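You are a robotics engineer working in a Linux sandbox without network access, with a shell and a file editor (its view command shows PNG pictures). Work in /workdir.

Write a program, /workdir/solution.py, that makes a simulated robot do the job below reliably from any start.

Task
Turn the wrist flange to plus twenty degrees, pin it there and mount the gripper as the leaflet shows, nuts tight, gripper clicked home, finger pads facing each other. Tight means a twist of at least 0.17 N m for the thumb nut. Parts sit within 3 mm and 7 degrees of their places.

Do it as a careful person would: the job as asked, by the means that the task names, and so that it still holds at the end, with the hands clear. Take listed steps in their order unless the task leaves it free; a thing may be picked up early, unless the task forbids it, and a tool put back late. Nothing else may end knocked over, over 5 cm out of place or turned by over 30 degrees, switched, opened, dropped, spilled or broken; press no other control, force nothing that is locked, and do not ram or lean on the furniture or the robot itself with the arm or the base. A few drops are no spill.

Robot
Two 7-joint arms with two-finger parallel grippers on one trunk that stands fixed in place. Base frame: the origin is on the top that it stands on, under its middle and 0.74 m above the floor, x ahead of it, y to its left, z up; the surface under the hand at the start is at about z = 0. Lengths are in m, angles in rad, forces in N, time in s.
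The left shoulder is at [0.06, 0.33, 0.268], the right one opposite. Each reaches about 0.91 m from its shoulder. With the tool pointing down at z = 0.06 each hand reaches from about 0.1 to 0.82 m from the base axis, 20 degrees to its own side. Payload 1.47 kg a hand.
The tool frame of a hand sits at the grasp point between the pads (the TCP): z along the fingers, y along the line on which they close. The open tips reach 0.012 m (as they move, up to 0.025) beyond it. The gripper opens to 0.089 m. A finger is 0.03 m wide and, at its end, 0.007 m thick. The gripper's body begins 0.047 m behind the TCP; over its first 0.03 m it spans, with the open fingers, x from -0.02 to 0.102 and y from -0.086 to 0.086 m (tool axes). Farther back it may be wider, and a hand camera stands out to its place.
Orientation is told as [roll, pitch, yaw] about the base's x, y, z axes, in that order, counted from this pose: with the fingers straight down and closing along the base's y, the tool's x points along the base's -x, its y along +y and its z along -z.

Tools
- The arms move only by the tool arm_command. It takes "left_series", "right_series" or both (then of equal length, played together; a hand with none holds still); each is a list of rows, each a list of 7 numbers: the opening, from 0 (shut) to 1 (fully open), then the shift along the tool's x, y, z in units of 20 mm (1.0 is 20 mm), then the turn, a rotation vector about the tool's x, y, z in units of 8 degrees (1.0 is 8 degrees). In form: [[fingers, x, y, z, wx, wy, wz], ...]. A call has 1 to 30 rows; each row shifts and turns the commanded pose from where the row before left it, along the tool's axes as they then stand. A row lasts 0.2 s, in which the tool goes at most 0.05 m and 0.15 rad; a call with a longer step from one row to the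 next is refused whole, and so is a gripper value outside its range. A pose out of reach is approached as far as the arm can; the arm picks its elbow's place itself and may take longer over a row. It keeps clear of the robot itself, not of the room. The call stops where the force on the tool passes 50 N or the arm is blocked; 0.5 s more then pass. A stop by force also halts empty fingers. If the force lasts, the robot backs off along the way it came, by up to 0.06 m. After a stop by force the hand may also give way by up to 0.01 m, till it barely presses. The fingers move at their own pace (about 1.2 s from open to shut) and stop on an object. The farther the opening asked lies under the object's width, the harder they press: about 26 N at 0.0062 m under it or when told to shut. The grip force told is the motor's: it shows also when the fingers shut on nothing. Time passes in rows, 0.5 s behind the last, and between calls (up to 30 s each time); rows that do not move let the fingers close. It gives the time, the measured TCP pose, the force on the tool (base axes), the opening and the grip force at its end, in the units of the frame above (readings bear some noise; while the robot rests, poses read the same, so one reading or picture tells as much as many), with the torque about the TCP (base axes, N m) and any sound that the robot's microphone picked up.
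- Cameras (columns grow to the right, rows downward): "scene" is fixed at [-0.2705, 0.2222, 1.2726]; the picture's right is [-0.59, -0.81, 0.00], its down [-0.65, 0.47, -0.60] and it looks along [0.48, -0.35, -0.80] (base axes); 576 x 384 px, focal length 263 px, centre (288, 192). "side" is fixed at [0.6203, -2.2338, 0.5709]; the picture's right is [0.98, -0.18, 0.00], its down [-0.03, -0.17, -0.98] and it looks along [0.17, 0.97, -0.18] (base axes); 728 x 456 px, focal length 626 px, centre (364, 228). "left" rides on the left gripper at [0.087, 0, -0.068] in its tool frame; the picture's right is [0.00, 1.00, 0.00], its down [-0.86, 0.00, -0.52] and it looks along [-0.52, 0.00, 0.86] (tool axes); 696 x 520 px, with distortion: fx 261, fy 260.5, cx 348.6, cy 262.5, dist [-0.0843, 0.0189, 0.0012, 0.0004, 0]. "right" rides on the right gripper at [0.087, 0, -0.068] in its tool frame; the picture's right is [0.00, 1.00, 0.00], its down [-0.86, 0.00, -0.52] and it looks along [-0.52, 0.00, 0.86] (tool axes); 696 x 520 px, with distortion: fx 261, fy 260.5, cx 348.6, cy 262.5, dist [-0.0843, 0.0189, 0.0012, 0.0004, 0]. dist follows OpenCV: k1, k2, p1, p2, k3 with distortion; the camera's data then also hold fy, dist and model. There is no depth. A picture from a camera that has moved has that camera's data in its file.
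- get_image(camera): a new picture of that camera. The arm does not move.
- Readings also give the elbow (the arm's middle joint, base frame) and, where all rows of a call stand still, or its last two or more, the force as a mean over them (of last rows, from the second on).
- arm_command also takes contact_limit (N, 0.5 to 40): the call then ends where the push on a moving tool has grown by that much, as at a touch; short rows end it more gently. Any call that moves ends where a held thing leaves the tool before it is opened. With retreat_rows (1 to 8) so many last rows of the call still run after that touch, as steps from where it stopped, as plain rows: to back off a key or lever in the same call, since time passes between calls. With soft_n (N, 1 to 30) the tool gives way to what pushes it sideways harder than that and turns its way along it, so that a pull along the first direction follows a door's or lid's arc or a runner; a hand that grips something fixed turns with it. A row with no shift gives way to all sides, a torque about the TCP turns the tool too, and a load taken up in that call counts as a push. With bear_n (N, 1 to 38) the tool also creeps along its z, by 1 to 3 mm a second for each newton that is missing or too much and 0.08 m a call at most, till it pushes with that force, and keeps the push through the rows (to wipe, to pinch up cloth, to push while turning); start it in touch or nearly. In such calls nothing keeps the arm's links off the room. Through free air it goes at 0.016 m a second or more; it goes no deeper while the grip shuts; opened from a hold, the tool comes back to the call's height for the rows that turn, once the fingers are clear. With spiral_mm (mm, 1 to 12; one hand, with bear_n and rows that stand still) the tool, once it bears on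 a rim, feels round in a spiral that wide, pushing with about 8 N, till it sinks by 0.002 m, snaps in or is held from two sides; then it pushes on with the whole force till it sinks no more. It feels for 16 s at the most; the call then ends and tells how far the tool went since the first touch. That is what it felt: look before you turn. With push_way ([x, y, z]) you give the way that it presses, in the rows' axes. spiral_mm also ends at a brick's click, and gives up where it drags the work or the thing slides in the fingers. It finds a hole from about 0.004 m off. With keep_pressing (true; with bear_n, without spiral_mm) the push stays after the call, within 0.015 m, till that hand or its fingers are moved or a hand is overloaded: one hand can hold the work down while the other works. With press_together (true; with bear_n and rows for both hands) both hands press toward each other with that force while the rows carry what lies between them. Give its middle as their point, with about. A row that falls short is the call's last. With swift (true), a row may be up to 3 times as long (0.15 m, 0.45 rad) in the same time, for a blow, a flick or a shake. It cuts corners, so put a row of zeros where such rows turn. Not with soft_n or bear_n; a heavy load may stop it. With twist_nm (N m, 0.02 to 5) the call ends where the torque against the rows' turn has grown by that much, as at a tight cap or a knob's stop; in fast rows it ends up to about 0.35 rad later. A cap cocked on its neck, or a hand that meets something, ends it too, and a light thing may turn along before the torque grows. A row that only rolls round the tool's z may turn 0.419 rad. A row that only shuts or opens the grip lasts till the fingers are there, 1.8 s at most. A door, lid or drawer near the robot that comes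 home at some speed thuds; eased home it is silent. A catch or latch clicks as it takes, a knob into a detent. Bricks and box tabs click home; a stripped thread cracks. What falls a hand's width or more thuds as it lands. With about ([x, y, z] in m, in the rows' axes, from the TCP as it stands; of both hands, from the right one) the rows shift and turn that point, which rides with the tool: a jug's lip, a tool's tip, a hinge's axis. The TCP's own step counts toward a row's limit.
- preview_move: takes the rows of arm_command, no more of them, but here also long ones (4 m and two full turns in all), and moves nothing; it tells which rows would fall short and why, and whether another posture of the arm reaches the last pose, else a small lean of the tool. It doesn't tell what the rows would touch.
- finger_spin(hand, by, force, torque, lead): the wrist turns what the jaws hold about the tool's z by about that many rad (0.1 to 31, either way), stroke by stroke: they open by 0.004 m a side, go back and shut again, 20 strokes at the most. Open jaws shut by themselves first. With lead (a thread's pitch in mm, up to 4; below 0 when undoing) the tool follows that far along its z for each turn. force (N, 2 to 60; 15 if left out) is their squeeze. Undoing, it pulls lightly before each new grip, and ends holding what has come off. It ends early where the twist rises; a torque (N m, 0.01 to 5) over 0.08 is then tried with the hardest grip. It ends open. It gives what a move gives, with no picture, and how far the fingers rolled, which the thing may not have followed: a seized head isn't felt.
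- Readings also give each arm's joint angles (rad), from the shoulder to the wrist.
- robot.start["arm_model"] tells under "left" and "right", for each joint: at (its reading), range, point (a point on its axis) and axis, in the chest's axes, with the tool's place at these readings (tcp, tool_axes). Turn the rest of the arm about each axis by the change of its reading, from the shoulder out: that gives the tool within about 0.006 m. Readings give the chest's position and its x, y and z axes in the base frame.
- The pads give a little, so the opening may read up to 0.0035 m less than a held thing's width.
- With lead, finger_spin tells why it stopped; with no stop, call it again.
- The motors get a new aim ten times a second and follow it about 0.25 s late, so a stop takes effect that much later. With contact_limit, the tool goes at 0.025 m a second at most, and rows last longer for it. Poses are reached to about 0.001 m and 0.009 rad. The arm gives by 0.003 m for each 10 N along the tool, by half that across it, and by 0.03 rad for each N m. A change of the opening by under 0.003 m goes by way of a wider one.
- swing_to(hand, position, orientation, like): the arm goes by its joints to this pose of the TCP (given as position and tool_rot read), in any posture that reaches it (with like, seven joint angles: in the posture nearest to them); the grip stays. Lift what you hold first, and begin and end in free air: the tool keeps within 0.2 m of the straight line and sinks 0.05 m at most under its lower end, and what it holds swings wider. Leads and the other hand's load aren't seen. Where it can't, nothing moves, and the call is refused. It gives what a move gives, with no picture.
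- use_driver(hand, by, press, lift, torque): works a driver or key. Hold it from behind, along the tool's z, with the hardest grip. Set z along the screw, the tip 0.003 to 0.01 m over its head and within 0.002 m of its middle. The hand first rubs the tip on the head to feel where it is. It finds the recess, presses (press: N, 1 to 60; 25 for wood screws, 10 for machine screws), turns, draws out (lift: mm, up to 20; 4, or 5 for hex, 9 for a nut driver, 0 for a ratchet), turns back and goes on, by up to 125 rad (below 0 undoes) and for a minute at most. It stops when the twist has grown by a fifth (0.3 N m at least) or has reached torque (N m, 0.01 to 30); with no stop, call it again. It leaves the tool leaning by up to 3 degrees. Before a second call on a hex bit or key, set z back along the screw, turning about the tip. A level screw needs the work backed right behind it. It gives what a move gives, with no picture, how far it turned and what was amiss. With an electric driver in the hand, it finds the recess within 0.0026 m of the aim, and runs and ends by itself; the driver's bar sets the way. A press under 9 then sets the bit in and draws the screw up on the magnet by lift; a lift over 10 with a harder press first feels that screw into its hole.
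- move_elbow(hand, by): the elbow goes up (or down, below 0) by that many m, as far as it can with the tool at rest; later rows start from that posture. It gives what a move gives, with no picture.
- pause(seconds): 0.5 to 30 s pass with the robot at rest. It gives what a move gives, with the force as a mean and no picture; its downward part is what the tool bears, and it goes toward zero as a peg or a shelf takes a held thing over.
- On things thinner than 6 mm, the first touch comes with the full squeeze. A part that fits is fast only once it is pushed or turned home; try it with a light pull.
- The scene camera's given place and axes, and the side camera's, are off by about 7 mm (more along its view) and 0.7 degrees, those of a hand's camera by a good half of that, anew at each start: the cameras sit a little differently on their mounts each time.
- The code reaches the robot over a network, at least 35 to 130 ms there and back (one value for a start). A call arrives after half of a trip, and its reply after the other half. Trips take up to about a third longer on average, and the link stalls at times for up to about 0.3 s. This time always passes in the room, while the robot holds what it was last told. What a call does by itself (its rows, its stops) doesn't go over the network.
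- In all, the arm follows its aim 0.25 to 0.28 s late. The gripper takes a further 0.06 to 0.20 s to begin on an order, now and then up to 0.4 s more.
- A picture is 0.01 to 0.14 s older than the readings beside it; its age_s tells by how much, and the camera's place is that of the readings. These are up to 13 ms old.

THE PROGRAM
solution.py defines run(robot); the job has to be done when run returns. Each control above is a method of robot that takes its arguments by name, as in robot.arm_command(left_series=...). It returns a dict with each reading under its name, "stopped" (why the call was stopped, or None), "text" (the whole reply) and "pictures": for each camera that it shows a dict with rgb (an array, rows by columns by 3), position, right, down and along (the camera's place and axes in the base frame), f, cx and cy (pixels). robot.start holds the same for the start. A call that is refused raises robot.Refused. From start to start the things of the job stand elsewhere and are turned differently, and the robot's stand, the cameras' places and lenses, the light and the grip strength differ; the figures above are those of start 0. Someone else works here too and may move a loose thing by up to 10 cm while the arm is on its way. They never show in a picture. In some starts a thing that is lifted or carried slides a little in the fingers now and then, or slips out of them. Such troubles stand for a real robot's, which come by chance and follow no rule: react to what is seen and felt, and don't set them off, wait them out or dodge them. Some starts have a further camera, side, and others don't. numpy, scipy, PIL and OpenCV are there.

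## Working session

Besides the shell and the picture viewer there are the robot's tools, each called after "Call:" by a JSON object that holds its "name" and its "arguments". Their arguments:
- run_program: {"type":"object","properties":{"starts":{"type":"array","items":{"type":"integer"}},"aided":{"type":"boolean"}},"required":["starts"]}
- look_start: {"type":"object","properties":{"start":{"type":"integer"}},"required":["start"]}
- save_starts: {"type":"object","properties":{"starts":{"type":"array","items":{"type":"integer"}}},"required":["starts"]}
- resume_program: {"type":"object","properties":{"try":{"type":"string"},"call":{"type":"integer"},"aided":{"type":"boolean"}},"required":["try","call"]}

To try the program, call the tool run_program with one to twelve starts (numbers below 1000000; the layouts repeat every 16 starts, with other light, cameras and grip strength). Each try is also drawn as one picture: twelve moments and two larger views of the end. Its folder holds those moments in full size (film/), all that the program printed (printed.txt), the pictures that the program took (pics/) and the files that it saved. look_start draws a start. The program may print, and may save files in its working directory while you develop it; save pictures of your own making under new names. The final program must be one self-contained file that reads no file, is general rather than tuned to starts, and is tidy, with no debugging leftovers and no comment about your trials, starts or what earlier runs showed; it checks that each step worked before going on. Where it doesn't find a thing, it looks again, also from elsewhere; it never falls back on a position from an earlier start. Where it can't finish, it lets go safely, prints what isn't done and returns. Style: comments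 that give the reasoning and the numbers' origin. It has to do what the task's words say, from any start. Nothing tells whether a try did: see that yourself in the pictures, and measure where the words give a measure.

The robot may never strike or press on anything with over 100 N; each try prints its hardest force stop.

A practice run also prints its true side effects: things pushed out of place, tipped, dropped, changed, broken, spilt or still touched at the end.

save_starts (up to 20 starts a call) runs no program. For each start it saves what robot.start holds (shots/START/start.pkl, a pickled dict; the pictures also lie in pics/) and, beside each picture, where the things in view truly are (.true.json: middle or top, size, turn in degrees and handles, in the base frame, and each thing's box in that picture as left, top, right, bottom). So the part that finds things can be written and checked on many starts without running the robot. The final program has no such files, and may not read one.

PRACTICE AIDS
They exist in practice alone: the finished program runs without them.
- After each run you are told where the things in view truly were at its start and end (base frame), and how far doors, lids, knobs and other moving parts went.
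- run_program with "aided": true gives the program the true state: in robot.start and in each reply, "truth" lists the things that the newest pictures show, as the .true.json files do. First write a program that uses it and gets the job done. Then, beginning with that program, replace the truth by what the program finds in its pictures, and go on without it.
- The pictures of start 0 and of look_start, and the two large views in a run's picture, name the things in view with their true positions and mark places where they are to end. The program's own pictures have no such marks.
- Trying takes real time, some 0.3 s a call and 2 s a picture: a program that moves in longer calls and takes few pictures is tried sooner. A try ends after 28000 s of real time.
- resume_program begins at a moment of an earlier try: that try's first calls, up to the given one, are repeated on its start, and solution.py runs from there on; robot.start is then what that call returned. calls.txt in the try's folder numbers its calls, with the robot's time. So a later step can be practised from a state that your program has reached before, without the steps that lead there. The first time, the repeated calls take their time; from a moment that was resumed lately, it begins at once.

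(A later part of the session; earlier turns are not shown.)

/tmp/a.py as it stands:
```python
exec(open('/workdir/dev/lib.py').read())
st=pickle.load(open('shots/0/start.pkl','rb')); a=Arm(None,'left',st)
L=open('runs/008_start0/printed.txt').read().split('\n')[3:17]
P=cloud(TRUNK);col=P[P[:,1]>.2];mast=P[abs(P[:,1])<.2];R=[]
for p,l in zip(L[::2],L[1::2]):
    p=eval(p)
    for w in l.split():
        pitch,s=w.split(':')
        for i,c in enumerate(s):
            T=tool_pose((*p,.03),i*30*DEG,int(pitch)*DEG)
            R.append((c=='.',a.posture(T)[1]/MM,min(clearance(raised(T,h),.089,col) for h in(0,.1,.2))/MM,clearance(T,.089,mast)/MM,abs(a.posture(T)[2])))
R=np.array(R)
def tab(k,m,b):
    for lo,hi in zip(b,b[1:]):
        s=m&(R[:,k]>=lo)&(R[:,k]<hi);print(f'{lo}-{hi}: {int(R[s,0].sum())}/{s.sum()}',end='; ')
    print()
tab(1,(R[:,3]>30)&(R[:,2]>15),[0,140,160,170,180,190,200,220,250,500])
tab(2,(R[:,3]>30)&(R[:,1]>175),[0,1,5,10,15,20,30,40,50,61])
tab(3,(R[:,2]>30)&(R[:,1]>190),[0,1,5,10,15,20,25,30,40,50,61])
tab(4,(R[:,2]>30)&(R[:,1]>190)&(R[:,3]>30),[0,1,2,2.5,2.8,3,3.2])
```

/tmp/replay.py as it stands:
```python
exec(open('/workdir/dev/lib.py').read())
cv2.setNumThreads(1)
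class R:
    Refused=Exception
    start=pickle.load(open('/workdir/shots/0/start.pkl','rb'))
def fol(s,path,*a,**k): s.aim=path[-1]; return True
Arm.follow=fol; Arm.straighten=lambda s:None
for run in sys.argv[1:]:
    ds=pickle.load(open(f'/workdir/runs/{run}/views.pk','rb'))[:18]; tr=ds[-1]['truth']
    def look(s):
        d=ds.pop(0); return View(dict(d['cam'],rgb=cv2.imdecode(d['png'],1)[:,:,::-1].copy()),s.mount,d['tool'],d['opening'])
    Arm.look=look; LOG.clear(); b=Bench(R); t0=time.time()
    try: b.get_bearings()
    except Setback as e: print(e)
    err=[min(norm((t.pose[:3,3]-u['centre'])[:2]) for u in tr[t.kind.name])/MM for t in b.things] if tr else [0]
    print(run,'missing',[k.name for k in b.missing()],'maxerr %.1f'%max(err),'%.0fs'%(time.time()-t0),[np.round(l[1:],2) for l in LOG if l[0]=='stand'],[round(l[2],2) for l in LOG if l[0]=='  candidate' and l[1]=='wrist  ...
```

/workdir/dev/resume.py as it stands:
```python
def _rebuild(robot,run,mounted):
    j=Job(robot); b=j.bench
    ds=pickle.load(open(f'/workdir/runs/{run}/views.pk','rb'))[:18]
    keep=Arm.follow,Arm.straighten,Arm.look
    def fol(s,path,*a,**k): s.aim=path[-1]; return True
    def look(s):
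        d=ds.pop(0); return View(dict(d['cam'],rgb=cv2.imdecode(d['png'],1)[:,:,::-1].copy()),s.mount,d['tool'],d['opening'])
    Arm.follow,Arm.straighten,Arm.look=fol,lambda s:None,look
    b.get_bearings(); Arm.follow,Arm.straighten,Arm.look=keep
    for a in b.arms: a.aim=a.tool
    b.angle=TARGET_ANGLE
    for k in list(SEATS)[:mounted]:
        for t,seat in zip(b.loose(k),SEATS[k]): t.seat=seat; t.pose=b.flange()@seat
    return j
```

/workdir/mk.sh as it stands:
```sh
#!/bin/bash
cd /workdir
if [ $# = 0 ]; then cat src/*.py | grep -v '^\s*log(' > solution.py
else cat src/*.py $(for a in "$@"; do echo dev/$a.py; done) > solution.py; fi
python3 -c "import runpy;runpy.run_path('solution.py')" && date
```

```bash
cd /workdir && cat src/80_job.py src/90_run.py dev/debug.py dev/drop1.py
```

```text
# --------------------------------------------------------------------------------------------
# The job
# --------------------------------------------------------------------------------------------

SEATED = 2.5 * MM           # a part that shows less than this above its seat is home (3 mm are allowed)
TIGHT = 0.175               # N m, just over the 0.17 N m asked for
FIRM = 0.25                 # N m, what the nuts get where the pads' friction allows it
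TRIES = 14                  # of one step; righting a fallen part can take four of them


class Job:
    """The steps of the job. Each raises a Setback unless it has seen or felt that it worked."""

    def __init__(self, robot):
        self.robot, self.bench = robot, Bench(robot)
        self.planner = Planner(self.bench)

    # ---- The flange ----

    def turn_flange(self):
        """Pinch the orange tab and lead it round, until the pictures show the angle asked for."""
        bench, room = self.bench, Room(self.bench.blockers())

        def on_tab(arm, angle, yaw):
            tool = tool_pose((-62 * MM, 0, 99 * MM + finger_tip(18 * MM)), yaw)     # 4 mm over the dial
            return bench.stand_for[arm] @ pose(yaw=angle) @ tool

        _, arm, yaw = min(((room.strain(arm, raised(on_tab(arm, TARGET_ANGLE / 2, yaw), 0.03), 0.03), arm, yaw)
                           for arm in bench.arms for yaw in (0, math.pi)), key=first)
        bench.use(arm).fingers = 32 * MM / FULL_OPENING
        arm.travel(raised(on_tab(arm, bench.angle, yaw), 0.05))
        self.find_angle(arm)
        arm.approach(raised(on_tab(arm, bench.angle, yaw), 0.015))
        arm.move([on_tab(arm, bench.angle, yaw)], contact_limit=8)
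        arm.set_opening(14 * MM)        # 4 mm under the tab's width: a moderate squeeze
        arm.move([on_tab(arm, a, yaw) for a in np.linspace(bench.angle, TARGET_ANGLE, 11)[1:-1]], contact_limit=15)
        arm.approach(on_tab(arm, TARGET_ANGLE, yaw))
        arm.set_opening(32 * MM)
        arm.move([raised(arm.aim, 0.06)])
        arm.set_opening(FULL_OPENING)
        self.find_angle(arm)
        if abs(bench.angle - TARGET_ANGLE) > 1.2 * DEG:     # the pin's play in its two holes
            raise Setback(f"the flange stands at {bench.angle / DEG:.1f} degrees")

    def find_angle(self, arm):
        """Read the flange's angle from a new picture, wherever on the dial it stands."""
        stand, views = self.bench.stand_for[arm], [arm.look()]
        self.bench.angle = max(DIAL, key=lambda angle: likeness(FLANGE, stand @ pose(yaw=angle), views, [], 3) or 0)
        self.refine_angle(arm, views)

    def refine_angle(self, arm, views):
        bench = self.bench
        parts = [(t.kind.shape, t.pose) for t in bench.things]
        x, _ = fit(lambda x: [(view, FLANGE, bench.flange(arm) @ pose(x[1], x[2], 0, x[0]), parts) for view in views],
                   [3 * DEG, 0.3 * MM, 0.3 * MM])
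        bench.angle += x[0]
        log("angle", bench.angle / DEG, x[1:] / MM, "true", truth_angle())

    # ---- Picking up and putting down ----

    @staticmethod
    def headroom(plan, T):
        """How far the hand has to rise to be clear of the part at that pose."""
        top = apply(T, plan.thing.kind.shape.corners)[:, 2].max()
        return top - lowest(T @ plan.grip.tool, hand_boxes(plan.grip.opening)[:1])

    def pick(self, plan):
        """Look at the part twice on the way down, since someone may move it, and lift it."""
        bench, arm, thing, grip = self.bench, plan.arm, plan.thing, plan.grip
        arm.travel(self.planner.way_in(plan)[0])
        views = [arm.look()]
        nearby = [t for t in bench.loose() if norm((t.pose - thing.pose)[:2, 3]) < 0.16]
        if not all([bench.confirm(t, views, DOUBTFUL) for t in nearby]):
            raise Setback(f"things have moved round the {thing.kind.name}")
        headroom = self.headroom(plan, thing.pose)
        arm.way_back = [plan.lifted(LIFT)] if any(plan.slant) else []
        arm.move([plan.lifted(LIFT), plan.lifted(headroom + 0.02)], stride=0.015)
        views.append(arm.look())
        if not bench.confirm(thing, views[1:], DOUBTFUL) or not bench.confirm(thing, views, LIKELY):
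            raise Setback(f"the {thing.kind.name} has moved")
        arm.approach(plan.lifted(headroom + 5 * MM))
        arm.follow([plan.pick], contact_limit=6)
        if arm.tool[2, 3] > plan.pick[2, 3] + 3 * MM:
            raise Setback(f"the hand did not get down to the {thing.kind.name}")
        arm.approach(plan.pick)
        arm.set_opening(0)
        log("gripped", arm.state[arm.side + "_gripper_force"], arm.opening / MM, grip.width / MM, arm.force, (arm.tool - plan.pick)[:3, 3] / MM, arm.joints)
        if not self.holds(plan) or arm.opening > grip.opening - 2 * FINGER_GAP + 3 * MM:
            bench.dismiss(thing)
            raise Setback(f"the fingers did not close on the {thing.kind.name}")
        # The pads centre the part between them; along them it stays where the arm met it.
        grip.tool = grip.tool @ motion((inverse(plan.pick) @ arm.tool)[:3, 3] * (1, 0, 1))
        log("in hand", peek(arm), off(thing.kind, arm.tool @ inverse(grip.tool)))
        if not arm.follow([lift(plan.slant, 0.015) @ arm.aim], stride=5 * MM, contact_limit=15):
            raise Setback(f"the {thing.kind.name} did not come away")
        arm.load = plan
        arm.move(arm.way_back, stride=0.015)
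        arm.way_back = []

    def carry(self, plan):
        plan.arm.move(self.planner.way_out(plan), stride=0.025)

    @staticmethod
    def holds(plan):
        return plan.arm.opening > plan.grip.width - 4.5 * MM        # the pads give by 3.5 mm

    def release(self, plan):
        arm, thing = plan.arm, plan.thing
        arm.relax()
        thing.pose = arm.tool @ inverse(plan.grip.tool)
        arm.set_opening(plan.grip.opening)
        arm.load = None
        arm.move([raised(arm.aim, self.headroom(plan, thing.pose) + 0.02)], stride=0.01)

    def set_down(self, plan):
        """Stand the held part on the table, and see how it came to rest."""
        plan.arm.approach(raised(plan.place, 0.02))
        plan.arm.push(0.03, 3)
        self.release(plan)
        plan.thing.pose = plan.end
        self.bench.examine(plan.thing)

    # ---- Mounting ----

    def clicked(self):
        """Whether the gripper's catch has snapped in, and not popped out since."""
        return [sound for sound in self.bench.heard if sound in ("snap", "pop")][-1:] == ["snap"]

    def press_till_click(self, arm):
        """Press down, harder each time, unless the gripper's catch holds already. True if it does."""
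        for force in (12, 20, 30):
            if not self.clicked():
                arm.push(15 * MM, force, 1 * MM)
                arm.relax()
        return self.clicked()

    def lower_in(self, plan):
        """Press the held part into its seat, feeling for the holes if it stands on their rims."""
        arm, kind = plan.arm, plan.thing.kind

        def gap():
            log("  gap", kind.name, (arm.tool - plan.place)[:3, 3] / MM, arm.force, self.bench.heard[-2:], "true", off(kind, plan.end), "held", off(kind, arm.tool @ inverse(plan.grip.tool)))
            return arm.tool[2, 3] - plan.place[2, 3] - kind.thread

        # A finger is not pressed beyond its seat: a push on one jaw can lever the gripper's catch open.
        beyond = -0.3 * MM if kind is FINGER else 6 * MM
        arm.push(gap() + beyond, 6)
        if gap() < -5.5 * MM:
            raise Setback(f"the {kind.name} met nothing at its seat")
        if 0.8 * MM < gap() < kind.entry - 3 * MM and kind is not NUT:      # in, but binding
            arm.push(gap() + beyond, 12)
        if gap() > 1.5 * MM and not arm.feel_in(12) and gap() > 1.5 * MM:
            return False
        if kind is not GRIPPER:
            return True
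        arm.relax()
        self.press_till_click(arm)
        withstands_pull = arm.push(-4 * MM, 5, 0.4 * MM)
        log("pull", withstands_pull, gap())
        self.press_till_click(arm)
        return withstands_pull

    def insert(self, plan):
        arm, kind = plan.arm, plan.thing.kind
        log("in hand", peek(arm), off(kind, arm.tool @ inverse(plan.grip.tool)), arm.joints)
        along_pads = unit(np.cross(plan.place[:3, 1], (0, 0, 1)))       # the only way the part can have slid aside
        for aside in (0, 4 * MM, -4 * MM):
            for height in (14 * MM, 6 * MM):
                arm.approach(motion(aside * along_pads) @ raised(plan.place, kind.entry + height))
            if self.holds(plan) and self.lower_in(plan) and self.holds(plan):
                self.release(plan)
                plan.thing.pose = plan.end
                return
            if not self.holds(plan):
                raise Setback(f"the {kind.name} slipped out of the fingers")
            arm.move([aloft(arm.aim, plan.place[2, 3] + kind.entry + 0.025)], stride=0.005)
        raise Setback(f"the {kind.name} did not go in")

    def spin_nut(self, plan, way):
        """Spin a nut down (way 1) or off its thread (way -1), with the hand upright over it and two
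        turns a call. True if it got tight."""
        arm, opening = plan.arm, 34 * MM

        def tips_at(height):
            return apply(plan.end, (0, 0, height + finger_tip(24 * MM)))

        def straddle():
            """Tips at 14 mm stay over the plate's pins while they follow the thread, 1 mm a turn."""
            arm.approach(tool_pose(tips_at(14 * MM), yaw_of(arm.aim @ DOWN)))

        def withstands(twist):
            """Whether the nut resists that twist, in one stroke from the middle of the wrist's range."""
            arm.move([arm.aim @ motion(turn=(0, 0, arm.sign * arm.joints[-1]))])
            straddle()
            arm.set_opening(0)
            arm.follow([arm.aim @ motion(turn=(0, 0, 2.5))], twist_nm=twist)
            resisted = "torque grew" in arm.state["text"]
            arm.set_opening(opening)
            return resisted

        arm.fingers, tight = opening / FULL_OPENING, False
        self.stand_hand_up(arm, arm.over(tips_at(0.045), 0))
        arm.approach(arm.over(tips_at(0.032), 0))
        for turns in range(2, 16, 2):
            straddle()
            reply = arm.call(self.robot.finger_spin, hand=arm.side, by=way * 4 * math.pi, lead=way * 1.0,
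                             torque=FIRM if way > 0 else 2 * FIRM)
            arm.aim = arm.tool
            log("spin", (arm.tool[:3, 3] - tips_at(0)) / MM, arm.posture(arm.tool)[2], arm.opening / MM, "true", off(NUT, plan.end))
            # The thread has six turns. Beyond them, a weak grip may just be sliding round the nut.
            tight = "rose to the torque" in reply["text"] or (way > 0 and turns > 6 and withstands(TIGHT))
            if tight or "off its thread" in reply["text"]:
                break
        arm.set_opening(opening)
        arm.move([raised(arm.aim, 0.03)], stride=0.01)
        arm.unwind()
        return tight

    @staticmethod
    def stand_hand_up(arm, target):
        """Go to an upright pose over the work; a leaning hand first rises to where it can swing."""
        high = target[2, 3] + 0.1 * norm(arm.aim[:2, 2])
        start = aloft(arm.aim, high)
        arm.move([start, *arm.arc(start, aloft(target, high)), target], stride=0.015)

    def inspect(self, arm, thing):
        """Measure, in two pictures from different sides, how far above its place a part sits."""
        bench, shape = self.bench, thing.kind.shape
        top = max(apply(T, s.corners)[:, 2].max() for s, T in bench.blockers() if s not in (TRUNK, EASEL))
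        above, twist = (*thing.pose[:2, 3], top + 0.045), np.clip(arm.posture(arm.aim)[2], -2.4, 2.4)
        arm.fingers = 1.0
        self.stand_hand_up(arm, arm.over(above, twist))
        views = [arm.look()]
        arm.move(arm.arc(arm.aim, arm.over(above, twist - math.copysign(2.0, twist))))
        views.append(arm.look())
        self.refine_angle(arm, views)
        blockers, meant, fits = bench.blockers(thing), thing.pose, []

        def moved(x):
            return pose(*x[:3]) @ meant @ pose(yaw=x[3])

        for reaches in ((9, 6, 4, 3, 2, 1.5, 1.5), (3, 2, 1.5)):        # far from its seat, and close to it
            x, _ = fit(lambda x: [(view, shape, moved(x), blockers) for view in views],
                       [1 * MM, 1 * MM, 5 * MM, thing.kind.yaw_spread(meant) / 4], reaches)
            fits.append((likeness(shape, moved(x), views, blockers) or 0, x))
        score, x = max(fits, key=first)
        log("inspect", thing.kind.name, x[:3] / MM, x[3] / DEG, score, "true", off(thing.kind, thing.pose))
        if score > CERTAIN and norm(x[:2]) < SEATED and x[2] > -SEATED:
            return x[2]
        # In doubt, it is looked for round there in more pictures.
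        if not bench.examine(thing) or shape.mismatch(thing.pose, meant) > SEATED:
            raise Setback(f"the {thing.kind.name} does not show where it was put")
        return thing.pose[2, 3] - meant[2, 3]

    def mount(self, kind):
        """Bring one part of the kind to its seat, and check that it sits there."""
        if self.bench.missing():
            self.bench.look_again()
        plan = self.planner.choose(kind)
        self.planner.tried.append((plan.arm, plan.pick))
        self.pick(plan)
        self.carry(plan)
        if plan.seat is None:
            self.set_down(plan)
            raise Setback(f"the {kind.name} had to be set down for another grip")
        self.insert(plan)
        fast = kind is not NUT or self.spin_nut(plan, 1)
        height = self.inspect(plan.arm, plan.thing)
        if height > SEATED or not fast:
            if kind is NUT:
                self.spin_nut(plan, -1)
            plan.thing.pose = raised(plan.end, kind.thread or height)
            raise Setback(f"the {kind.name} did not go home")
        plan.thing.seat = plan.seat

    def secure_gripper(self):
        """If the catch has popped open under the work on the fingers, press on both their tops."""
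        if self.clicked():
            return
        arm = self.bench.arms[0]
        opening = 17 * MM           # each tip then lies over a finger's top, 12 mm off the middle
        top = apply(SEATS[FINGER][0], FINGER.shape.corners)[:, 2].max()
        ways = [self.bench.flange(arm) @ tool_pose((0, 0, top + finger_tip(opening)), yaw * DEG) for yaw in (90, -90)]
        over = min(ways, key=lambda T: abs(arm.posture(T)[2]))
        arm.fingers = opening / FULL_OPENING
        arm.travel(raised(over, 0.02))
        for height in (10 * MM, 5 * MM):
            arm.approach(raised(over, height))
        self.press_till_click(arm)
        arm.move([raised(over, 0.02)], stride=0.005)
        if not self.clicked():
            raise Setback("the gripper's catch did not take")

    # ---- The whole ----

    def clear_hand(self):
        """After a setback: put down what the hand still holds, open it and rise."""
        bench, arm = self.bench, self.bench.arms[0]
        plan = arm.load
        if plan:
            arm.call(self.robot.pause, seconds=2)       # fingers that have lost the part shut
            if self.holds(plan):
                arm.straighten()
                room = Room(bench.blockers(plan.thing))
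                ends = [end for rest in (UPRIGHT, plan.thing.pose)
                        for _, end in on_table(plan.thing.kind, rest, plan.grip, room.free_spot(arm))]
                # Upright if that is handy, else as it lay, and at worst back where it was.
                plan.end = min(ends, default=plan.thing.pose,
                               key=lambda T: room.strain(arm, T @ plan.grip.tool, plan.grip.opening) - 3 * T[2, 2])
                arm.travel(plan.above)
                self.set_down(plan)
            else:
                log("LOST", truth(plan.thing.kind))
                bench.things.remove(plan.thing)
                arm.load = None
        if arm.fingers * FULL_OPENING < arm.opening - 2 * MM:
            arm.set_opening(arm.opening + 2 * FINGER_GAP)
        arm.straighten()

    def withdraw(self):
        self.clear_hand()
        for arm in self.bench.arms:
            arm.park()

    def attempt(self, step, *arguments):
        """Repeat a step till it works, with the hand cleared after each setback. False if it never did."""
        for tried in range(TRIES):
            try:
                if tried:
                    self.clear_hand()
                step(*arguments)
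                return True
            except (Setback, self.robot.Refused, ValueError, IndexError) as setback:
                # The last two are numpy's answer to pictures that show nothing to work on.
                log("SETBACK", setback, self.bench.arms[0].joints)
                print(f"Setback: {setback}.")
        return False

    def work(self):
        """Take the steps in the leaflet's order. Returns the names of those that were not done."""
        steps = [("find the stand and the parts", self.bench.get_bearings),
                 ("turn the flange to +20 degrees", self.turn_flange)]
        steps += [(f"fit the {ordinal}{kind.name}", self.mount, kind) for kind, seats in SEATS.items()
                  for ordinal in (("first ", "second ") if len(seats) > 1 else ("",))]
        steps += [("make sure that the gripper is clicked home", self.secure_gripper)]
        while steps and self.attempt(*steps[0][1:]):
            del steps[0]
        if not self.attempt(self.withdraw):
            steps += [("take the hands clear",)]
        log("DONE", self.clicked(), self.bench.heard, len(steps))
        return [first(step) for step in steps]


def run(robot):
    undone = Job(robot).work()
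    print("Not done: " + "; ".join(undone) + "." if undone else "The gripper is mounted.")


# ---- development harness ----
import pickle, time
cv2.setNumThreads(1)
np.set_printoptions(precision=2,suppress=True,linewidth=200)
_D={'truth':{}, 'views':[], 't':0, 'f':None,'n':0}
def log(*a):
    if _D['f'] is None: _D['f']=open('log.txt','w')
    print(f"[{_D['n']} {_D['t']:.0f}s v{len(_D['views'])-1}]",*[round(float(x),2) if isinstance(x,(float,np.floating)) else x for x in a],file=_D['f'],flush=True)
def truth(kind):
    return [(t['centre'],t['yaw'],t['tilt'],t['foot_top_z'][0]) for t in _D['truth'].get(kind.name,[])]
def truth_angle(): return [t['now'] for t in _D['truth'].get('wrist flange',[])]
def off(kind,T,axes=None):
    ts=_D['truth'].get(kind.name,[])
    if not ts: return None
    c=kind.shape.corners; c=apply(T,(c.min(0)+c.max(0))/2); t=min(ts,key=lambda t:norm(t['centre']-c)); d=t['centre']-c
    if axes is not None: d=d@axes[:3,:3]
    return '%s y%.0f t%s'%(np.round(d/MM,1),wrap(t['yaw']-yaw_of(T)/DEG,360/kind.symmetry) if kind.symmetry else 0,t['tilt'])
def _note(r):
    new={}
    for t in r.get('truth') or []: new.setdefault(t['name'],[]).append(t)
    _D['truth'].update(new); _D['fresh']=new
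class _Spy:
    def __init__(s,r): s._r=r; s.start=r.start; s.Refused=r.Refused; _note(r.start)
    def __getattr__(s,n):
        def f(**k):
            _D['n']+=1
            r=getattr(s._r,n)(**k); _note(r); _D['t']=r.get('time',_D['t'])
            if n not in('get_image','preview_move'):
                ex=[l for l in r['text'].split('\n') if not l.startswith(('left_','right_','chest','head pan','time','stops so','left joints allow','right joints allow')) and 'changed by as much' not in l]
                if ex: log('   >',n,' | '.join(ex)[:500])
            return r
        return f
_vi=View.__init__
def _vinit(s,picture,mount,tool,opening):
    _vi(s,picture,mount,tool,opening); s.no=len(_D['views'])
    _D['views'].append(dict(cam={k:v for k,v in picture.items() if k!='rgb'},png=cv2.imencode('.png',picture['rgb'][:,:,::-1])[1],mount=mount,tool=tool,opening=opening,truth=dict(_D['truth']),fresh=_D['fresh'],call=_D['n']))
View.__init__=_vinit
_run=run
def run(robot):
    t0=time.time();c0=time.process_time()
    try: _run(_Spy(robot))
    finally:
        ms=[]
        for v in _D['views']:
            if v['mount'] not in ms: ms.append(v['mount'])
            v['error']=v['mount'].error; v['mount']=ms.index(v['mount'])
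        pickle.dump(_D['views'],open('views.pk','wb')); log('real',time.time()-t0,'cpu',time.process_time()-c0)
def peek(arm):
    if _D['truth']: arm.look()
    return ''
_carry=Job.carry; _init=Job.__init__
def _jinit(s,robot):
    _init(s,robot)
    s.rng=np.random.default_rng(_SEED+int(abs(robot.start['left_position'][1]*1e4+robot.start['pictures']['left']['f']*100)))
    ks=[PIN,DOWEL,PLATE,NUT,NUT,GRIPPER,FINGER,FINGER]
    s.drops=[ks[i] for i in s.rng.choice(8,3,replace=False)]
    log('DROPS',[k.name for k in s.drops])
def _jcarry(s,plan):
    if plan.thing.kind not in s.drops or plan.seat is None or plan.thing.pose[2,2]<.99: return _carry(s,plan)
    s.drops.remove(plan.thing.kind)
    arm=plan.arm; ps=steps([arm.aim,*s.planner.way_out(plan)],0.025,0.14); n=s.rng.integers(3,len(ps)-1)
    arm.move(ps[1:n]); arm.fingers=(plan.grip.width+5*MM)/FULL_OPENING
    log('DROP',plan.thing.kind.name,n,len(ps),ps[n][:3,3])
    arm.follow((ps[n:]+[ps[-1]]*3)[:3]); arm.fingers=0; arm.follow([arm.aim])
    raise Setback('induced')
Job.__init__=_jinit; Job.carry=_jcarry; _SEED=1
```

```bash
cd /workdir && cat src/60_bench.py; cat /tmp/sum.sh; cat /tmp/ed.py; cat /tmp/t.py
```

```text
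# --------------------------------------------------------------------------------------------
# What is where
# --------------------------------------------------------------------------------------------

UPRIGHT = np.eye(4)
STOCK = {PLATE: 1, GRIPPER: 1, BLOCK: 1, PIN: 1, NUT: 2, FINGER: 2, DOWEL: 1}    # the plainest first
# What a fallen part may lie on: table, the stand's foot, pin block, dial, flange, mounted plate.
LEVELS = np.array([0, 8, 30, 95, 110, 121]) * MM
MIN_CLEARANCE = 1 * MM


@dataclass(eq=False)
class Thing:
    """A thing that has been found."""
    kind: Kind
    pose: np.ndarray
    seat: np.ndarray = None     # where it sits on the flange, once it does

    @property
    def place(self):
        return apply(self.pose, self.kind.key_point)

    @property
    def level(self):
        """The height of what it rests on."""
        return apply(self.pose, self.kind.shape.corners)[:, 2].min()


class Room:
    """What a hand has to keep clear of."""

    def __init__(self, blockers, stand=STAND_HULL):
        self.trunk, *others = [apply(T, cloud(stand if shape is STAND else shape)) for shape, T in blockers]
        self.things = np.concatenate(others)
        self.points = np.r_[self.trunk, self.things]
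        self.bare = self if stand is STAND else Room(blockers, STAND)   # with the space under the dial open
        self.free_spots, self.prospects = {}, {}    # worked out once, when they are asked for

    def free_spot(self, arm):
        """The roomiest place on the table that is handy for the arm, and well away from the table's
        sides. With 12 cm all round, the hand can come from any side."""
        if arm not in self.free_spots:
            spots = np.array([apply(pose(*arm.shoulder, 0, bearing * DEG), (distance, 0, 0))[:2]
                              for bearing in range(-40, 41, 5) for distance in (0.26, 0.30, 0.34)])
            space = np.array([min(0.12, norm(self.points[:, :2] - spot).min()) for spot in spots])
            self.free_spots[arm] = spots[np.argmax(space - 0.1 * abs(spots[:, 1]) - (abs(spots[:, 1]) > 0.45))]
        return self.free_spots[arm]

    def strain(self, arm, tool, opening, berth=MIN_CLEARANCE):
        """How awkward a pose of the hand is; infinite if it is out of the question. All costs are
        on one scale, on which 1 stands for 8 mm of room, or for a lean of about 40 degrees."""
        _, distance, twist = arm.posture(tool)
        cramp = min(norm(apply(tool, WRIST)[:2] - shoulder) for shoulder in SHOULDERS.values())
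        # By the arm model, the wrist comes no nearer to a shoulder, and the arm stretches no farther;
        # the last joint stops at 3.05 rad. The tool never points upward.
        if cramp < 0.17 or distance > 0.66 or abs(twist) > 2.9 or tool[2, 2] > 0.1:
            return math.inf
        if lowest(tool, hand_boxes(opening)) < MIN_CLEARANCE:
            return math.inf
        off_trunk = clearance(tool, opening, self.trunk)
        room = min(off_trunk, clearance(tool, opening, self.things))
        if room < berth or self.meets_wrist(tool):
            return math.inf
        # The cost rises toward each of those limits, and toward the trunk, which the robot keeps off.
        return (8 * MM / room + 3 * ramp(off_trunk, 0.02, 0.01) + 40 * max(0, 0.22 - cramp)
                + distance + 10 * max(0, distance - 0.5) + 0.1 * abs(twist) + 3 * max(0, abs(twist) - 2.4)
                + 1.5 * math.acos(max(-1, min(1, -tool[2, 2]))))

    def meets_wrist(self, tool):
        """The wrist's housing, 0.09 m thick, sits 0.076 m off the tool's axis, on whichever side
        the arm happens to put it."""
        local = apply(inverse(tool), self.things) - WRIST
        return (apply(tool, WRIST)[2] < 0.045 + 0.076 * norm(tool[:2, 2])
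                or ((abs(local[:, 2]) < 0.05) & (norm(local[:, :2]) < 0.12)).any())


class Bench:
    """The two arms, and what their cameras have found out about the table."""

    def __init__(self, robot):
        self.heard = []
        self.arms = [Arm(robot, side, self.heard) for side in SHOULDERS]
        self.stand = self.easel = None
        self.stand_for = {}     # each arm's own measure of the stand; they differ by under 1 mm
        self.angle = 0.0
        self.things = []
        self.first_survey = []  # pictures from before any part was moved
        self.fruitless = 0      # surveys in a row that left something unfound
        self.mirages = []       # places where a part seemed to be and was not

    def use(self, arm):
        """One arm works at a time, with the other out of the way. It comes first in the list."""
        for other in self.arms:
            if other is not arm:
                other.park()
        self.arms.sort(key=lambda other: other is not arm)
        return arm

    def flange(self, arm=None):
        return self.stand_for.get(arm, self.stand) @ pose(yaw=self.angle)

    def loose(self, kind=None):
        return [t for t in self.things if t.seat is None and kind in (None, t.kind)]

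    def free_seats(self, kind):
        return [seat for seat in SEATS.get(kind, []) if all(t.seat is not seat for t in self.things)]

    def missing(self):
        return [kind for kind, count in STOCK.items() for _ in range(count - sum(t.kind is kind for t in self.things))]

    def blockers(self, but=None):
        """All that is known, as (shape, pose), beginning with the robot's own trunk."""
        placed = [(TRUNK, UPRIGHT)]
        if self.easel is not None:
            placed += [(EASEL, self.easel)]
        if self.stand is not None:
            placed += [(STAND, self.stand), (FLANGE, self.flange())]
        return placed + [(t.kind.shape, t.pose) for t in self.things if t is not but]

    def survey(self, arm):
        """Pictures from above that cover the arm's half of the table. While something stays
        unfound, they take in the table's far end, and every second set is made from new places."""
        self.use(arm).fingers = 1.0
        arm.straighten()
        # x, y, extra height and yaw in degrees. The pictures overlap by more than half, so that
        # each part shows from several sides; the last one looks between the column and the mast.
        stops = [(0.33, 0.42, 0, 180), (0.34, 0.22, 0, 180), (0.34, 0.05, 0, 160), (0.19, 0.13, 0, 95)]
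        if self.fruitless:
            stops = [(0.57, 0.18, 0.04, 170), (0.58, 0.42, 0.04, 180)] + stops      # well above the easel
        detour = apply(pose(yaw=self.fruitless), (0.03 * (self.fruitless % 2), 0, 0))
        views = []
        for x, y, higher, yaw in stops:
            T = tool_pose(detour + (x, arm.sign * y, TRAVEL_HEIGHT + higher), arm.sign * yaw * DEG)
            if arm.follow(arm.route(arm.aim, T)):
                views.append(arm.look())
        return views

    def find_stand(self, views):
        """Find the flange by its orange tab. The dial under it has to show too, since the leaflet
        bears pictures of the flange."""
        flange = search(DISC, views, self.blockers())
        if flange is None:
            raise Setback("the wrist flange was not found")
        score, self.angle = max((likeness(STAND, flange @ pose(yaw=-angle), views, [(FLANGE, flange)], 3) or 0, angle)
                                for angle in DIAL)
        if score < LIKELY:
            raise Setback("the flange's dial was not found")
        self.stand = flange @ pose(yaw=-self.angle)

    def calibrate(self, arm, overviews):
        """Fit the camera's true place on the hand together with the stand's pose. Close pictures
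        from all round fix the camera's offset, and the overviews fix its angles. Returns them all."""
        views = list(overviews)
        for twist, back, height in ((-120, 20, 180), (-60, 50, 170), (0, 0, 190), (60, 50, 170), (120, 20, 180)):
            T = arm.over((*self.stand[:2, 3], height * MM), twist * DEG) @ pose(-back * MM)
            arm.move(arm.route(arm.aim, T) if twist == -120 else arm.arc(arm.aim, T))
            views.append(arm.look())

        def scene(x):
            arm.mount.error = motion(x[:3], x[3:6])
            stand = self.stand @ pose(x[6], x[7], 0, x[8])
            flange = stand @ pose(yaw=self.angle + x[9])
            return [term for view in views
                    for term in ((view, STAND, stand, [(FLANGE, flange)]), (view, FLANGE, flange, []))]

        # The camera's stated error, then that of the stand's pose as the overviews gave it.
        spread = [4 * MM, 4 * MM, 6 * MM] + [0.4 * DEG] * 3 + [5 * MM, 5 * MM, 3 * DEG, 3 * DEG]
        x, support = fit(scene, spread, (16, 16, 12, 12, 9, 6, 4, 3, 2, 1.5, 1.5))
        log("calib", arm.side, x[:3] / MM, x[3:6] / DEG, (self.stand @ pose(x[6], x[7]))[:2, 3] / MM, (yaw_of(self.stand) + x[8]) / DEG, (self.angle + x[9]) / DEG, support)
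        if support < 0.6:       # a true fit confirms about 0.8 of the edges
            arm.mount.error = np.eye(4)
            raise Setback(f"the {arm.side} camera could not be calibrated on the stand")
        self.stand = self.stand_for[arm] = self.stand @ pose(x[6], x[7], 0, x[8])
        self.angle += x[9]
        return views

    def get_bearings(self):
        """Find the stand, calibrate both cameras on it, then find the easel and the parts."""
        self.stand, overviews, views = None, [], []
        for arm in self.arms:
            arm.unwind()
        try:
            for arm in list(self.arms):
                own = self.survey(arm)
                overviews += own
                if self.stand is None:
                    self.find_stand(own)
                views += self.calibrate(arm, own)
        except Setback:
            self.fruitless += 1
            self.use(self.arms[1])      # the other camera looks first next time
            raise
        self.easel = find_easel(views, self.blockers())
        for kind in self.missing():
            score, T = self.in_holes(kind, views)
            if score < LIKELY:
                T = search(kind, views, self.blockers())
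            if T is not None:
                log("found", kind.name, T[:3, 3] / MM, "true", off(kind, T))
                self.things.append(Thing(kind, T))
        if self.missing():
            self.fruitless += 1
            return
        self.first_survey = overviews
        for view in overviews:
            view.parts = [(t.kind.shape, t.pose) for t in self.things if t.kind is not BLOCK]

    def in_holes(self, kind, views):
        """(likeness, pose) of a part in the likeliest of the places made for it: a free seat, or,
        as the dowel comes, 8 mm deep in one of the block's holes."""
        places = [raised(self.flange() @ seat, kind.thread) for seat in self.free_seats(kind) if self.first_survey]
        if kind is DOWEL:
            places += [block.pose @ pose(x * MM, 0, 22 * MM) for block in self.loose(BLOCK) for x in (20, -20)]
        found = [(0, None)]
        for T in places:
            close = sorted(views, key=lambda view: norm((view.camera - T)[:3, 3]))[:8]
            T = slide_to_edges(kind.shape, T, close, self.blockers(), (2, 1.5))
            found.append((likeness(kind.shape, T, close, self.blockers()) or 0, T))
        return max(found, key=first)

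    def dismiss(self, thing):
        """Forget a thing that turned out not to be where it seemed."""
        self.things.remove(thing)
        self.mirages.append(thing.place)

    def confirm(self, thing, views, least):
        """Refine a loose thing's pose from new pictures. If they show it with less than that
        likeness it has been moved, and is forgotten."""
        shape, blockers, turn = thing.kind.shape, self.blockers(thing), thing.kind.yaw_spread(thing.pose)
        if likeness(shape, thing.pose, views, blockers) is None:
            return True
        fits = []
        # A fit can take an edge for its neighbour, so a middling one is begun again from all round.
        for shift in 3 * MM * np.array([(0, 0), (1, 0), (-1, 0), (0, 1), (0, -1)]):
            T = slide_to_edges(shape, pose(*shift) @ thing.pose, views, blockers, turn=turn)
            fits.append((likeness(shape, T, views, blockers) or 0, T))
            if fits[-1][0] > 0.78:
                break
        score, T = max(fits, key=first)
        log("confirm", thing.kind.name, (T - thing.pose)[:2, 3] / MM, wrap(yaw_of(T @ inverse(thing.pose))) / DEG, score, len(fits), "true", off(thing.kind, T))
        if score < least:
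            self.things.remove(thing)
            return False
        if score > LIKELY:
            thing.pose = T
        return True

    def close_views(self, place):
        """Pictures of a place from three sides, taken from as near as is safe."""
        room = Room(self.blockers())
        arm = self.use(min(self.arms, key=lambda arm: abs(norm(place[:2] - arm.shoulder) - 0.3)))
        out = place[:2] - arm.shoulder
        spot = arm.shoulder + unit(out) * np.clip(norm(out), 0.24, 0.58)
        arm.fingers, views = 1.0, []
        arm.straighten()
        for twist in (-1.9, 0.0, 1.9):
            T = arm.over((*spot, place[2] + 0.06), twist)
            while T[2, 3] < TRAVEL_HEIGHT and clearance(T, FULL_OPENING, room.points) < 0.015:
                T = raised(T, 0.02)
            if arm.reaches(arm.route(arm.aim, T)) and arm.follow(arm.route(arm.aim, T)):
                views.append(arm.look())
        return views

    def examine(self, thing):
        """Tell from close pictures just how a disturbed thing lies. False if it is not there."""
        kind, place, blockers = thing.kind, thing.place, self.blockers(thing)
        views = self.close_views(place)
        levels = [thing.level] + [level for level in LEVELS if 3 * MM < abs(level - thing.level) < 0.02
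                                  and ledge(blockers, place + circle(15, 0), level).any()]
        found = [best_pose(kind, raised(rest, level), place, views, blockers)
                 for level in levels for rest in kind.rests]
        # A propped-up pose has more freedom to please the pictures, so it has to do clearly better.
        for _, flat in sorted(found, key=first)[-4:] if views else []:
            T = lean_to_edges(kind.shape, flat, views, blockers)
            if separation(T, flat) > 0.008 and min(abs(Thing(kind, T).level - level) for level in levels) < 2 * MM:
                found.append(((likeness(kind.shape, T, views, blockers) or 0) - 0.1, T))
        score, T = max(found, key=first)
        log("examine", kind.name, [round(f[0], 2) for f in found], T[:3, 3] / MM, T[2, :3], "true", off(kind, T))
        # From this near, a part shows with 0.65 or more. Less will do once a search has failed.
        if score < max(LIKELY, 0.62 - 0.06 * self.fruitless):
            self.dismiss(thing)
            return False
        thing.pose = T
        return True

    def sightings(self, kind, views):
        """The poses at which the pictures seem to show a thing of the kind, the likeliest first."""
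        def rank(score, T):
            """The table is a likelier place than a ledge, and one that has misled before is least so."""
            thing = Thing(kind, T)
            misled = sum(norm(thing.place - place) < 0.02 for place in self.mirages)
            return score - 0.08 * (thing.level > MM) - 0.15 * misled

        found = [self.in_holes(kind, views)]
        for level in LEVELS:
            found += candidates(kind, kind.rests, level, views, self.blockers())
            ranked = sorted([(rank(score, T), T) for score, T in found if score > 0.9 * LIKELY], key=first)[::-1]
            log("sightings", kind.name, level / MM, [(round(float(score), 2), (T[:3, 3] / MM).round()) for score, T in ranked[:3]])
            if ranked and ranked[0][0] > CERTAIN:
                break
        return [T for _, T in ranked[:3]]

    def look_again(self):
        """Survey the table anew for what is missing, in whatever way it may lie now."""
        views = [view for arm in list(self.arms) for view in self.survey(arm)]
        for thing in self.loose():
            self.confirm(thing, views, LIKELY)
        for view, earlier in itertools.product(views, self.first_survey):
            if separation(view.camera, earlier.camera) < 0.015:
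                view.before = earlier
        for kind in self.missing():
            for T in self.sightings(kind, views):
                self.things.append(Thing(kind, T))
                if self.examine(self.things[-1]):
                    break
        self.fruitless = self.fruitless + 1 if self.missing() else 0
#!/bin/bash
for d in /workdir/runs/$1_start*; do echo "== $(basename $d)"; grep -E 'SETBACK [^t]|SETBACK the [^lr]|SETBACK thi|examine|pull False|DONE|DROP |left the tool|out of reach|leant|blocked|passed its' $d/log.txt | sed 's/; the commanded pose is now the measured one//; s/approached as far as the arm can//; s/ true None//' | cut -c1-${2:-170}; grep -v '^Setback\|^The gripper is' $d/printed.txt | cut -c1-100| head -8; done
def sub(f,a,b):
    f='/workdir/src/'+[n for n in __import__('os').listdir('/workdir/src') if f in n][0]
    s=open(f).read(); assert s.count(a)==1,(f,a,s.count(a)); open(f,'w').write(s.replace(a,b))
def cut(f,a,z,b):
    f='/workdir/src/'+[n for n in __import__('os').listdir('/workdir/src') if f in n][0]
    s=open(f).read(); assert s.count(a)==1,(f,a,s.count(a)); i=s.index(a); j=s.index(z,i+1) if z else len(s); open(f,'w').write(s[:i]+b+s[j:])
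exec(open('/workdir/dev/lib.py').read())
class R:
    Refused=Exception
    start=pickle.load(open('/workdir/shots/0/start.pkl','rb'))
def layout(s):
    tr={}
    for f in glob.glob(f'/workdir/shots/{s}/pics/*.true.json'):
        d=json.load(open(f))
        for t in (d if isinstance(d,list) else d.get('things',d)):
            l=tr.setdefault(t['name'],[])
            if not any(u['centre']==t['centre'] for u in l): l.append(t)
    class V: truth=tr
    b=Bench(R); b.stand,b.easel,th=true_scene(V); b.things=[Thing(k,T) for k,T in th]; b.angle=TARGET_ANGLE
    return b
def desc(c,p,n):
    a=p.arm; room=Room(b.blockers(p.thing))
    return f"{p.thing.kind.name[-6:]} n{n} {a.side[0]} c{c:.1f} g{p.grip.cost:.1f} lean {math.acos(-p.pick[2,2]*.999999)/DEG:.0f},{math.acos(-p.place[2,2]*.999999)/DEG:.0f} tw {a.posture(p.pick)[2]:.1f},{a.posture(p.place)[2]:.1f} room {clearance(p.pick,p.grip.opening,room.points)/MM:.0f},{clearance(p.place,p.grip.opening,room.points)/MM:.0f} op{p.grip.opening/MM:.0f} {'seat' if p.seat is not None else 'TABLE%.1f h%.1f'%(p.end[2,2],Thing(p.thing.kind,p.end).level/MM)}"
def opts(b,P,things):
    for i,(tol,goals) in enumerate(((False,[P.seats]),(True,[P.seats,P.stands,P.topples]),(True,[P.layovers]))):
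        o=sorted([x for t in things for g,room in [(list(grips(t,tol)),Room(b.blockers(t)))] for a in b.arms for x in P.options(t,a,room,g,goals,MM if tol else 4*MM)],key=first)
        if o: break
    return i,o
if __name__=='__main__' and sys.argv[1]!='lib':
  for s in map(int,sys.argv[1:]):
    b=layout(s); P=Planner(b); T0=time.time()
    for kind,seats in SEATS.items():
        for _ in seats:
            if not b.loose(kind): continue
            t0=time.time(); tol,o=opts(b,P,b.loose(kind))
            if o and (o[0][0]>(9 if kind is DOWEL else 5) or tol): print(s,tol,desc(*o[0],len(o)),'%.0fs'%(time.time()-t0),flush=True)
            if not o: print(s,kind.name,'NONE'); continue
            p=o[0][1]; seat=p.seat if p.seat is not None else [q for q in seats if not any(t.seat is q for t in b.things)][0]; p.thing.seat=seat; p.thing.pose=b.flange()@seat
    print(s,'%.0fs'%(time.time()-T0))
```

```bash
cd /workdir && sed -i 's/s.aim=path\[-1\]/s.aim=[s.aim,*path][-1]/' dev/resume.py /tmp/replay.py && python3 /tmp/replay.py 023_start67 023_start60 023_start55 && ./mk.sh debug resume probe && nproc && (for g in "0 1 2 3" "4 5 6 7" "8 9 10 11" "12 13 14 15"; do python3 /tmp/t.py $g > /tmp/t_$(echo $g|tr -d ' ').txt 2>&1 & done; wait; cat /tmp/t_0123.txt /tmp/t_4567.txt /tmp/t_891011.txt /tmp/t_12131415.txt)
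```

```text
023_start67 missing [] maxerr 0.0 18s [] [0.67, 0.2, 0.17, 0.38]
023_start60 missing [] maxerr 0.0 16s [] [0.78]
023_start55 missing [] maxerr 0.0 16s [] [0.72]
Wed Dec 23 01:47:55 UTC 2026
2
0 0  plate n7 l c6.2 g0.7 lean 30,30 tw 0.7,-0.2 room 20,3 op60 seat 0s
0 1 mb nut n32 r c4.5 g1.4 lean 0,0 tw 0.0,0.8 room 6,10 op37 seat 43s
0 70s
1 0  plate n6 r c5.7 g0.3 lean 0,0 tw 1.9,-2.4 room 50,3 op60 seat 1s
1 1 mb nut n7 l c10.8 g1.5 lean 15,15 tw -2.0,0.0 room 2,10 op37 seat 34s
1 1 finger n60 r c7.7 g1.6 lean 15,15 tw -2.0,-0.1 room 21,50 op29 TABLE1.0 h0.0 16s
1 79s
2 20s
3 0  plate n6 r c6.6 g0.5 lean 15,15 tw 0.3,0.7 room 21,3 op60 seat 0s
3 0 mb nut n60 l c5.2 g1.5 lean 30,30 tw 0.6,-0.6 room 15,10 op37 seat 3s
3 22s
4 0 finger n3 l c7.2 g0.3 lean 30,30 tw -0.8,1.1 room 5,9 op30 seat 0s
4 15s
5 0 mb nut n2 l c8.4 g1.5 lean 15,15 tw -1.2,0.1 room 5,10 op37 seat 3s
5 31s
6 43s
7 35s
8 1 mb nut n2 l c10.0 g1.2 lean 0,0 tw -2.1,-0.0 room 2,10 op37 seat 43s
8 69s
9 41s
10 0 mb nut n25 l c6.9 g1.5 lean 30,30 tw -1.5,0.0 room 7,10 op37 seat 3s
10 24s
11 24s
12 1  plate n60 l c9.4 g2.7 lean 30,30 tw -0.5,1.6 room 21,50 op60 TABLE1.0 h0.0 9s
12 46s
13 33s
14 36s
15 0  plate n7 l c6.5 g0.5 lean 15,15 tw 1.9,-0.4 room 4,3 op60 seat 0s
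15 33s
```

Call:
{"name": "resume_program", "arguments": {"try": "023_start67", "call": 212}}

```text
start 67: the program ran to its end; ended at 1054 s after 14 calls; force stops 0; side effects: none; picture: runs/031_start67/film.png
truly, at the start (base frame, m): index pin middle [0.135, 0.218, 0.024], turned -48.0 degrees; dowel middle [0.306, 0.167, 0.033], turned -105.0 degrees; adapter plate middle [0.086, 0.082, 0.011], turned -74.0 degrees; gripper finger middle [0.168, -0.238, 0.024], turned 173.0 degrees; gripper finger middle [0.391, -0.202, 0.024], turned 167.0 degrees; thumb nut middle [0.325, -0.056, 0.01], turned 167.0 degrees; thumb nut middle [0.118, -0.209, 0.01], turned -132.0 degrees; air gripper middle [0.252, -0.225, 0.03], turned -173.0 degrees; wrist flange middle [0.227, 0.01, 0.102], turned to -0.0 degrees (shut -45.0, open 45.0); leaflet middle [0.531, 0.143, 0.133], turned -99.0 degrees; pin block middle [0.311, 0.186, 0.015], turned -105.0 degrees
truly, at the end (base frame, m): index pin middle [0.177, -0.009, 0.109], turned -116.0 degrees; dowel middle [0.243, 0.014, 0.11], turned -124.0 degrees; adapter plate middle [0.23, 0.009, 0.12], turned -70.0 degrees; gripper finger middle [0.168, -0.238, 0.024], turned 173.0 degrees; gripper finger middle [0.391, -0.202, 0.024], turned 167.0 degrees; thumb nut middle [0.241, -0.021, 0.13], turned -136.0 degrees; thumb nut middle [0.219, 0.041, 0.13], turned 35.0 degrees; air gripper middle [0.252, -0.225, 0.03], turned -173.0 degrees; wrist flange middle [0.227, 0.009, 0.102], turned to 19.9 degrees (shut -45.0, open 45.0); pin block middle [0.311, 0.186, 0.015], turned -105.0 degrees; leaflet middle [0.531, 0.143, 0.133], turned -99.0 degrees
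truly, parts that move: wrist flange turns from -45 (shut) to 45 (open) degrees: -0 at the start, -0 to 19.9 on the way, 19.9 at the end
True
```

Call:
{"name": "resume_program", "arguments": {"try": "023_start60", "call": 66}}

```text
start 60: the program ran to its end; ended at 333 s after 80 calls; force stops 0; side effects: none; picture: runs/032_start60/film.png
truly, at the start (base frame, m): dowel middle [0.286, 0.131, 0.033], turned -63.0 degrees; adapter plate middle [0.171, 0.3, 0.011], turned -87.0 degrees; gripper finger middle [0.236, -0.155, 0.024], turned 107.0 degrees; gripper finger middle [0.17, -0.297, 0.024], turned -129.0 degrees; thumb nut middle [0.227, -0.357, 0.01], turned 108.0 degrees; thumb nut middle [0.306, -0.26, 0.01], turned -68.0 degrees; air gripper middle [0.419, -0.133, 0.03], turned 101.0 degrees; wrist flange middle [0.277, 0.01, 0.102], turned to -0.0 degrees (shut -45.0, open 45.0); leaflet middle [0.576, 0.097, 0.133], turned -93.0 degrees; pin block middle [0.277, 0.149, 0.015], turned -63.0 degrees
truly, at the end (base frame, m): index pin middle [0.227, -0.01, 0.109], turned -147.0 degrees; dowel middle [0.286, 0.131, 0.033], turned -63.0 degrees; adapter plate middle [0.171, 0.3, 0.011], turned -87.0 degrees; gripper finger middle [0.236, -0.155, 0.024], turned 107.0 degrees; gripper finger middle [0.17, -0.297, 0.024], turned -129.0 degrees; thumb nut middle [0.227, -0.357, 0.01], turned 108.0 degrees; thumb nut middle [0.306, -0.26, 0.01], turned -68.0 degrees; air gripper middle [0.419, -0.133, 0.03], turned 101.0 degrees; wrist flange middle [0.277, 0.009, 0.102], turned to 20.5 degrees (shut -45.0, open 45.0); pin block middle [0.277, 0.149, 0.015], turned -63.0 degrees; leaflet middle [0.576, 0.097, 0.133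], turned -93.0 degrees
truly, parts that move: wrist flange turns from -45 (shut) to 45 (open) degrees: -0 at the start, -0 to 20.6 on the way, 20.5 at the end
Setback: the index pin had to be set down for another grip.
True
```

Call:
{"name": "resume_program", "arguments": {"try": "023_start55", "call": 255}}

```text
start 55: the program ran to its end; ended at 883 s after 36 calls; force stops 0; side effects: none; picture: runs/033_start55/film.png
truly, at the start (base frame, m): index pin middle [0.304, 0.018, 0.024], turned -122.0 degrees; adapter plate middle [0.34, 0.124, 0.011], turned 179.0 degrees; gripper finger middle [0.361, -0.158, 0.024], turned 69.0 degrees; gripper finger middle [0.123, -0.16, 0.024], turned -99.0 degrees; thumb nut middle [0.265, -0.396, 0.01], turned 138.0 degrees; thumb nut middle [0.247, -0.222, 0.01], turned -165.0 degrees; air gripper middle [0.196, -0.287, 0.03], turned 157.0 degrees; leaflet middle [0.516, -0.214, 0.133], turned -85.0 degrees; wrist flange middle [0.227, -0.09, 0.102], turned to -0.0 degrees (shut -45.0, open 45.0)
truly, at the end (base frame, m): index pin middle [0.177, -0.109, 0.109], turned -115.0 degrees; adapter plate middle [0.23, -0.09, 0.12], turned -69.0 degrees; gripper finger middle [0.245, -0.084, 0.195], turned 111.0 degrees; gripper finger middle [0.215, -0.096, 0.195], turned -69.0 degrees; thumb nut middle [0.242, -0.121, 0.13], turned -136.0 degrees; thumb nut middle [0.218, -0.059, 0.13], turned -145.0 degrees; air gripper middle [0.23, -0.09, 0.151], turned -69.0 degrees; wrist flange middle [0.227, -0.091, 0.102], turned to 20.6 degrees (shut -45.0, open 45.0); pin block middle [0.141, 0.061, 0.015], turned -90.0 degrees; leaflet middle [0.516, -0.214, 0.133], turned -85.0 degrees
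truly, parts that move: wrist flange turns from -45 (shut) to 45 (open) degrees: -0 at the start, -0 to 20.6 on the way, 20.6 at the end
the gripper finger does not show where it was put
True
```

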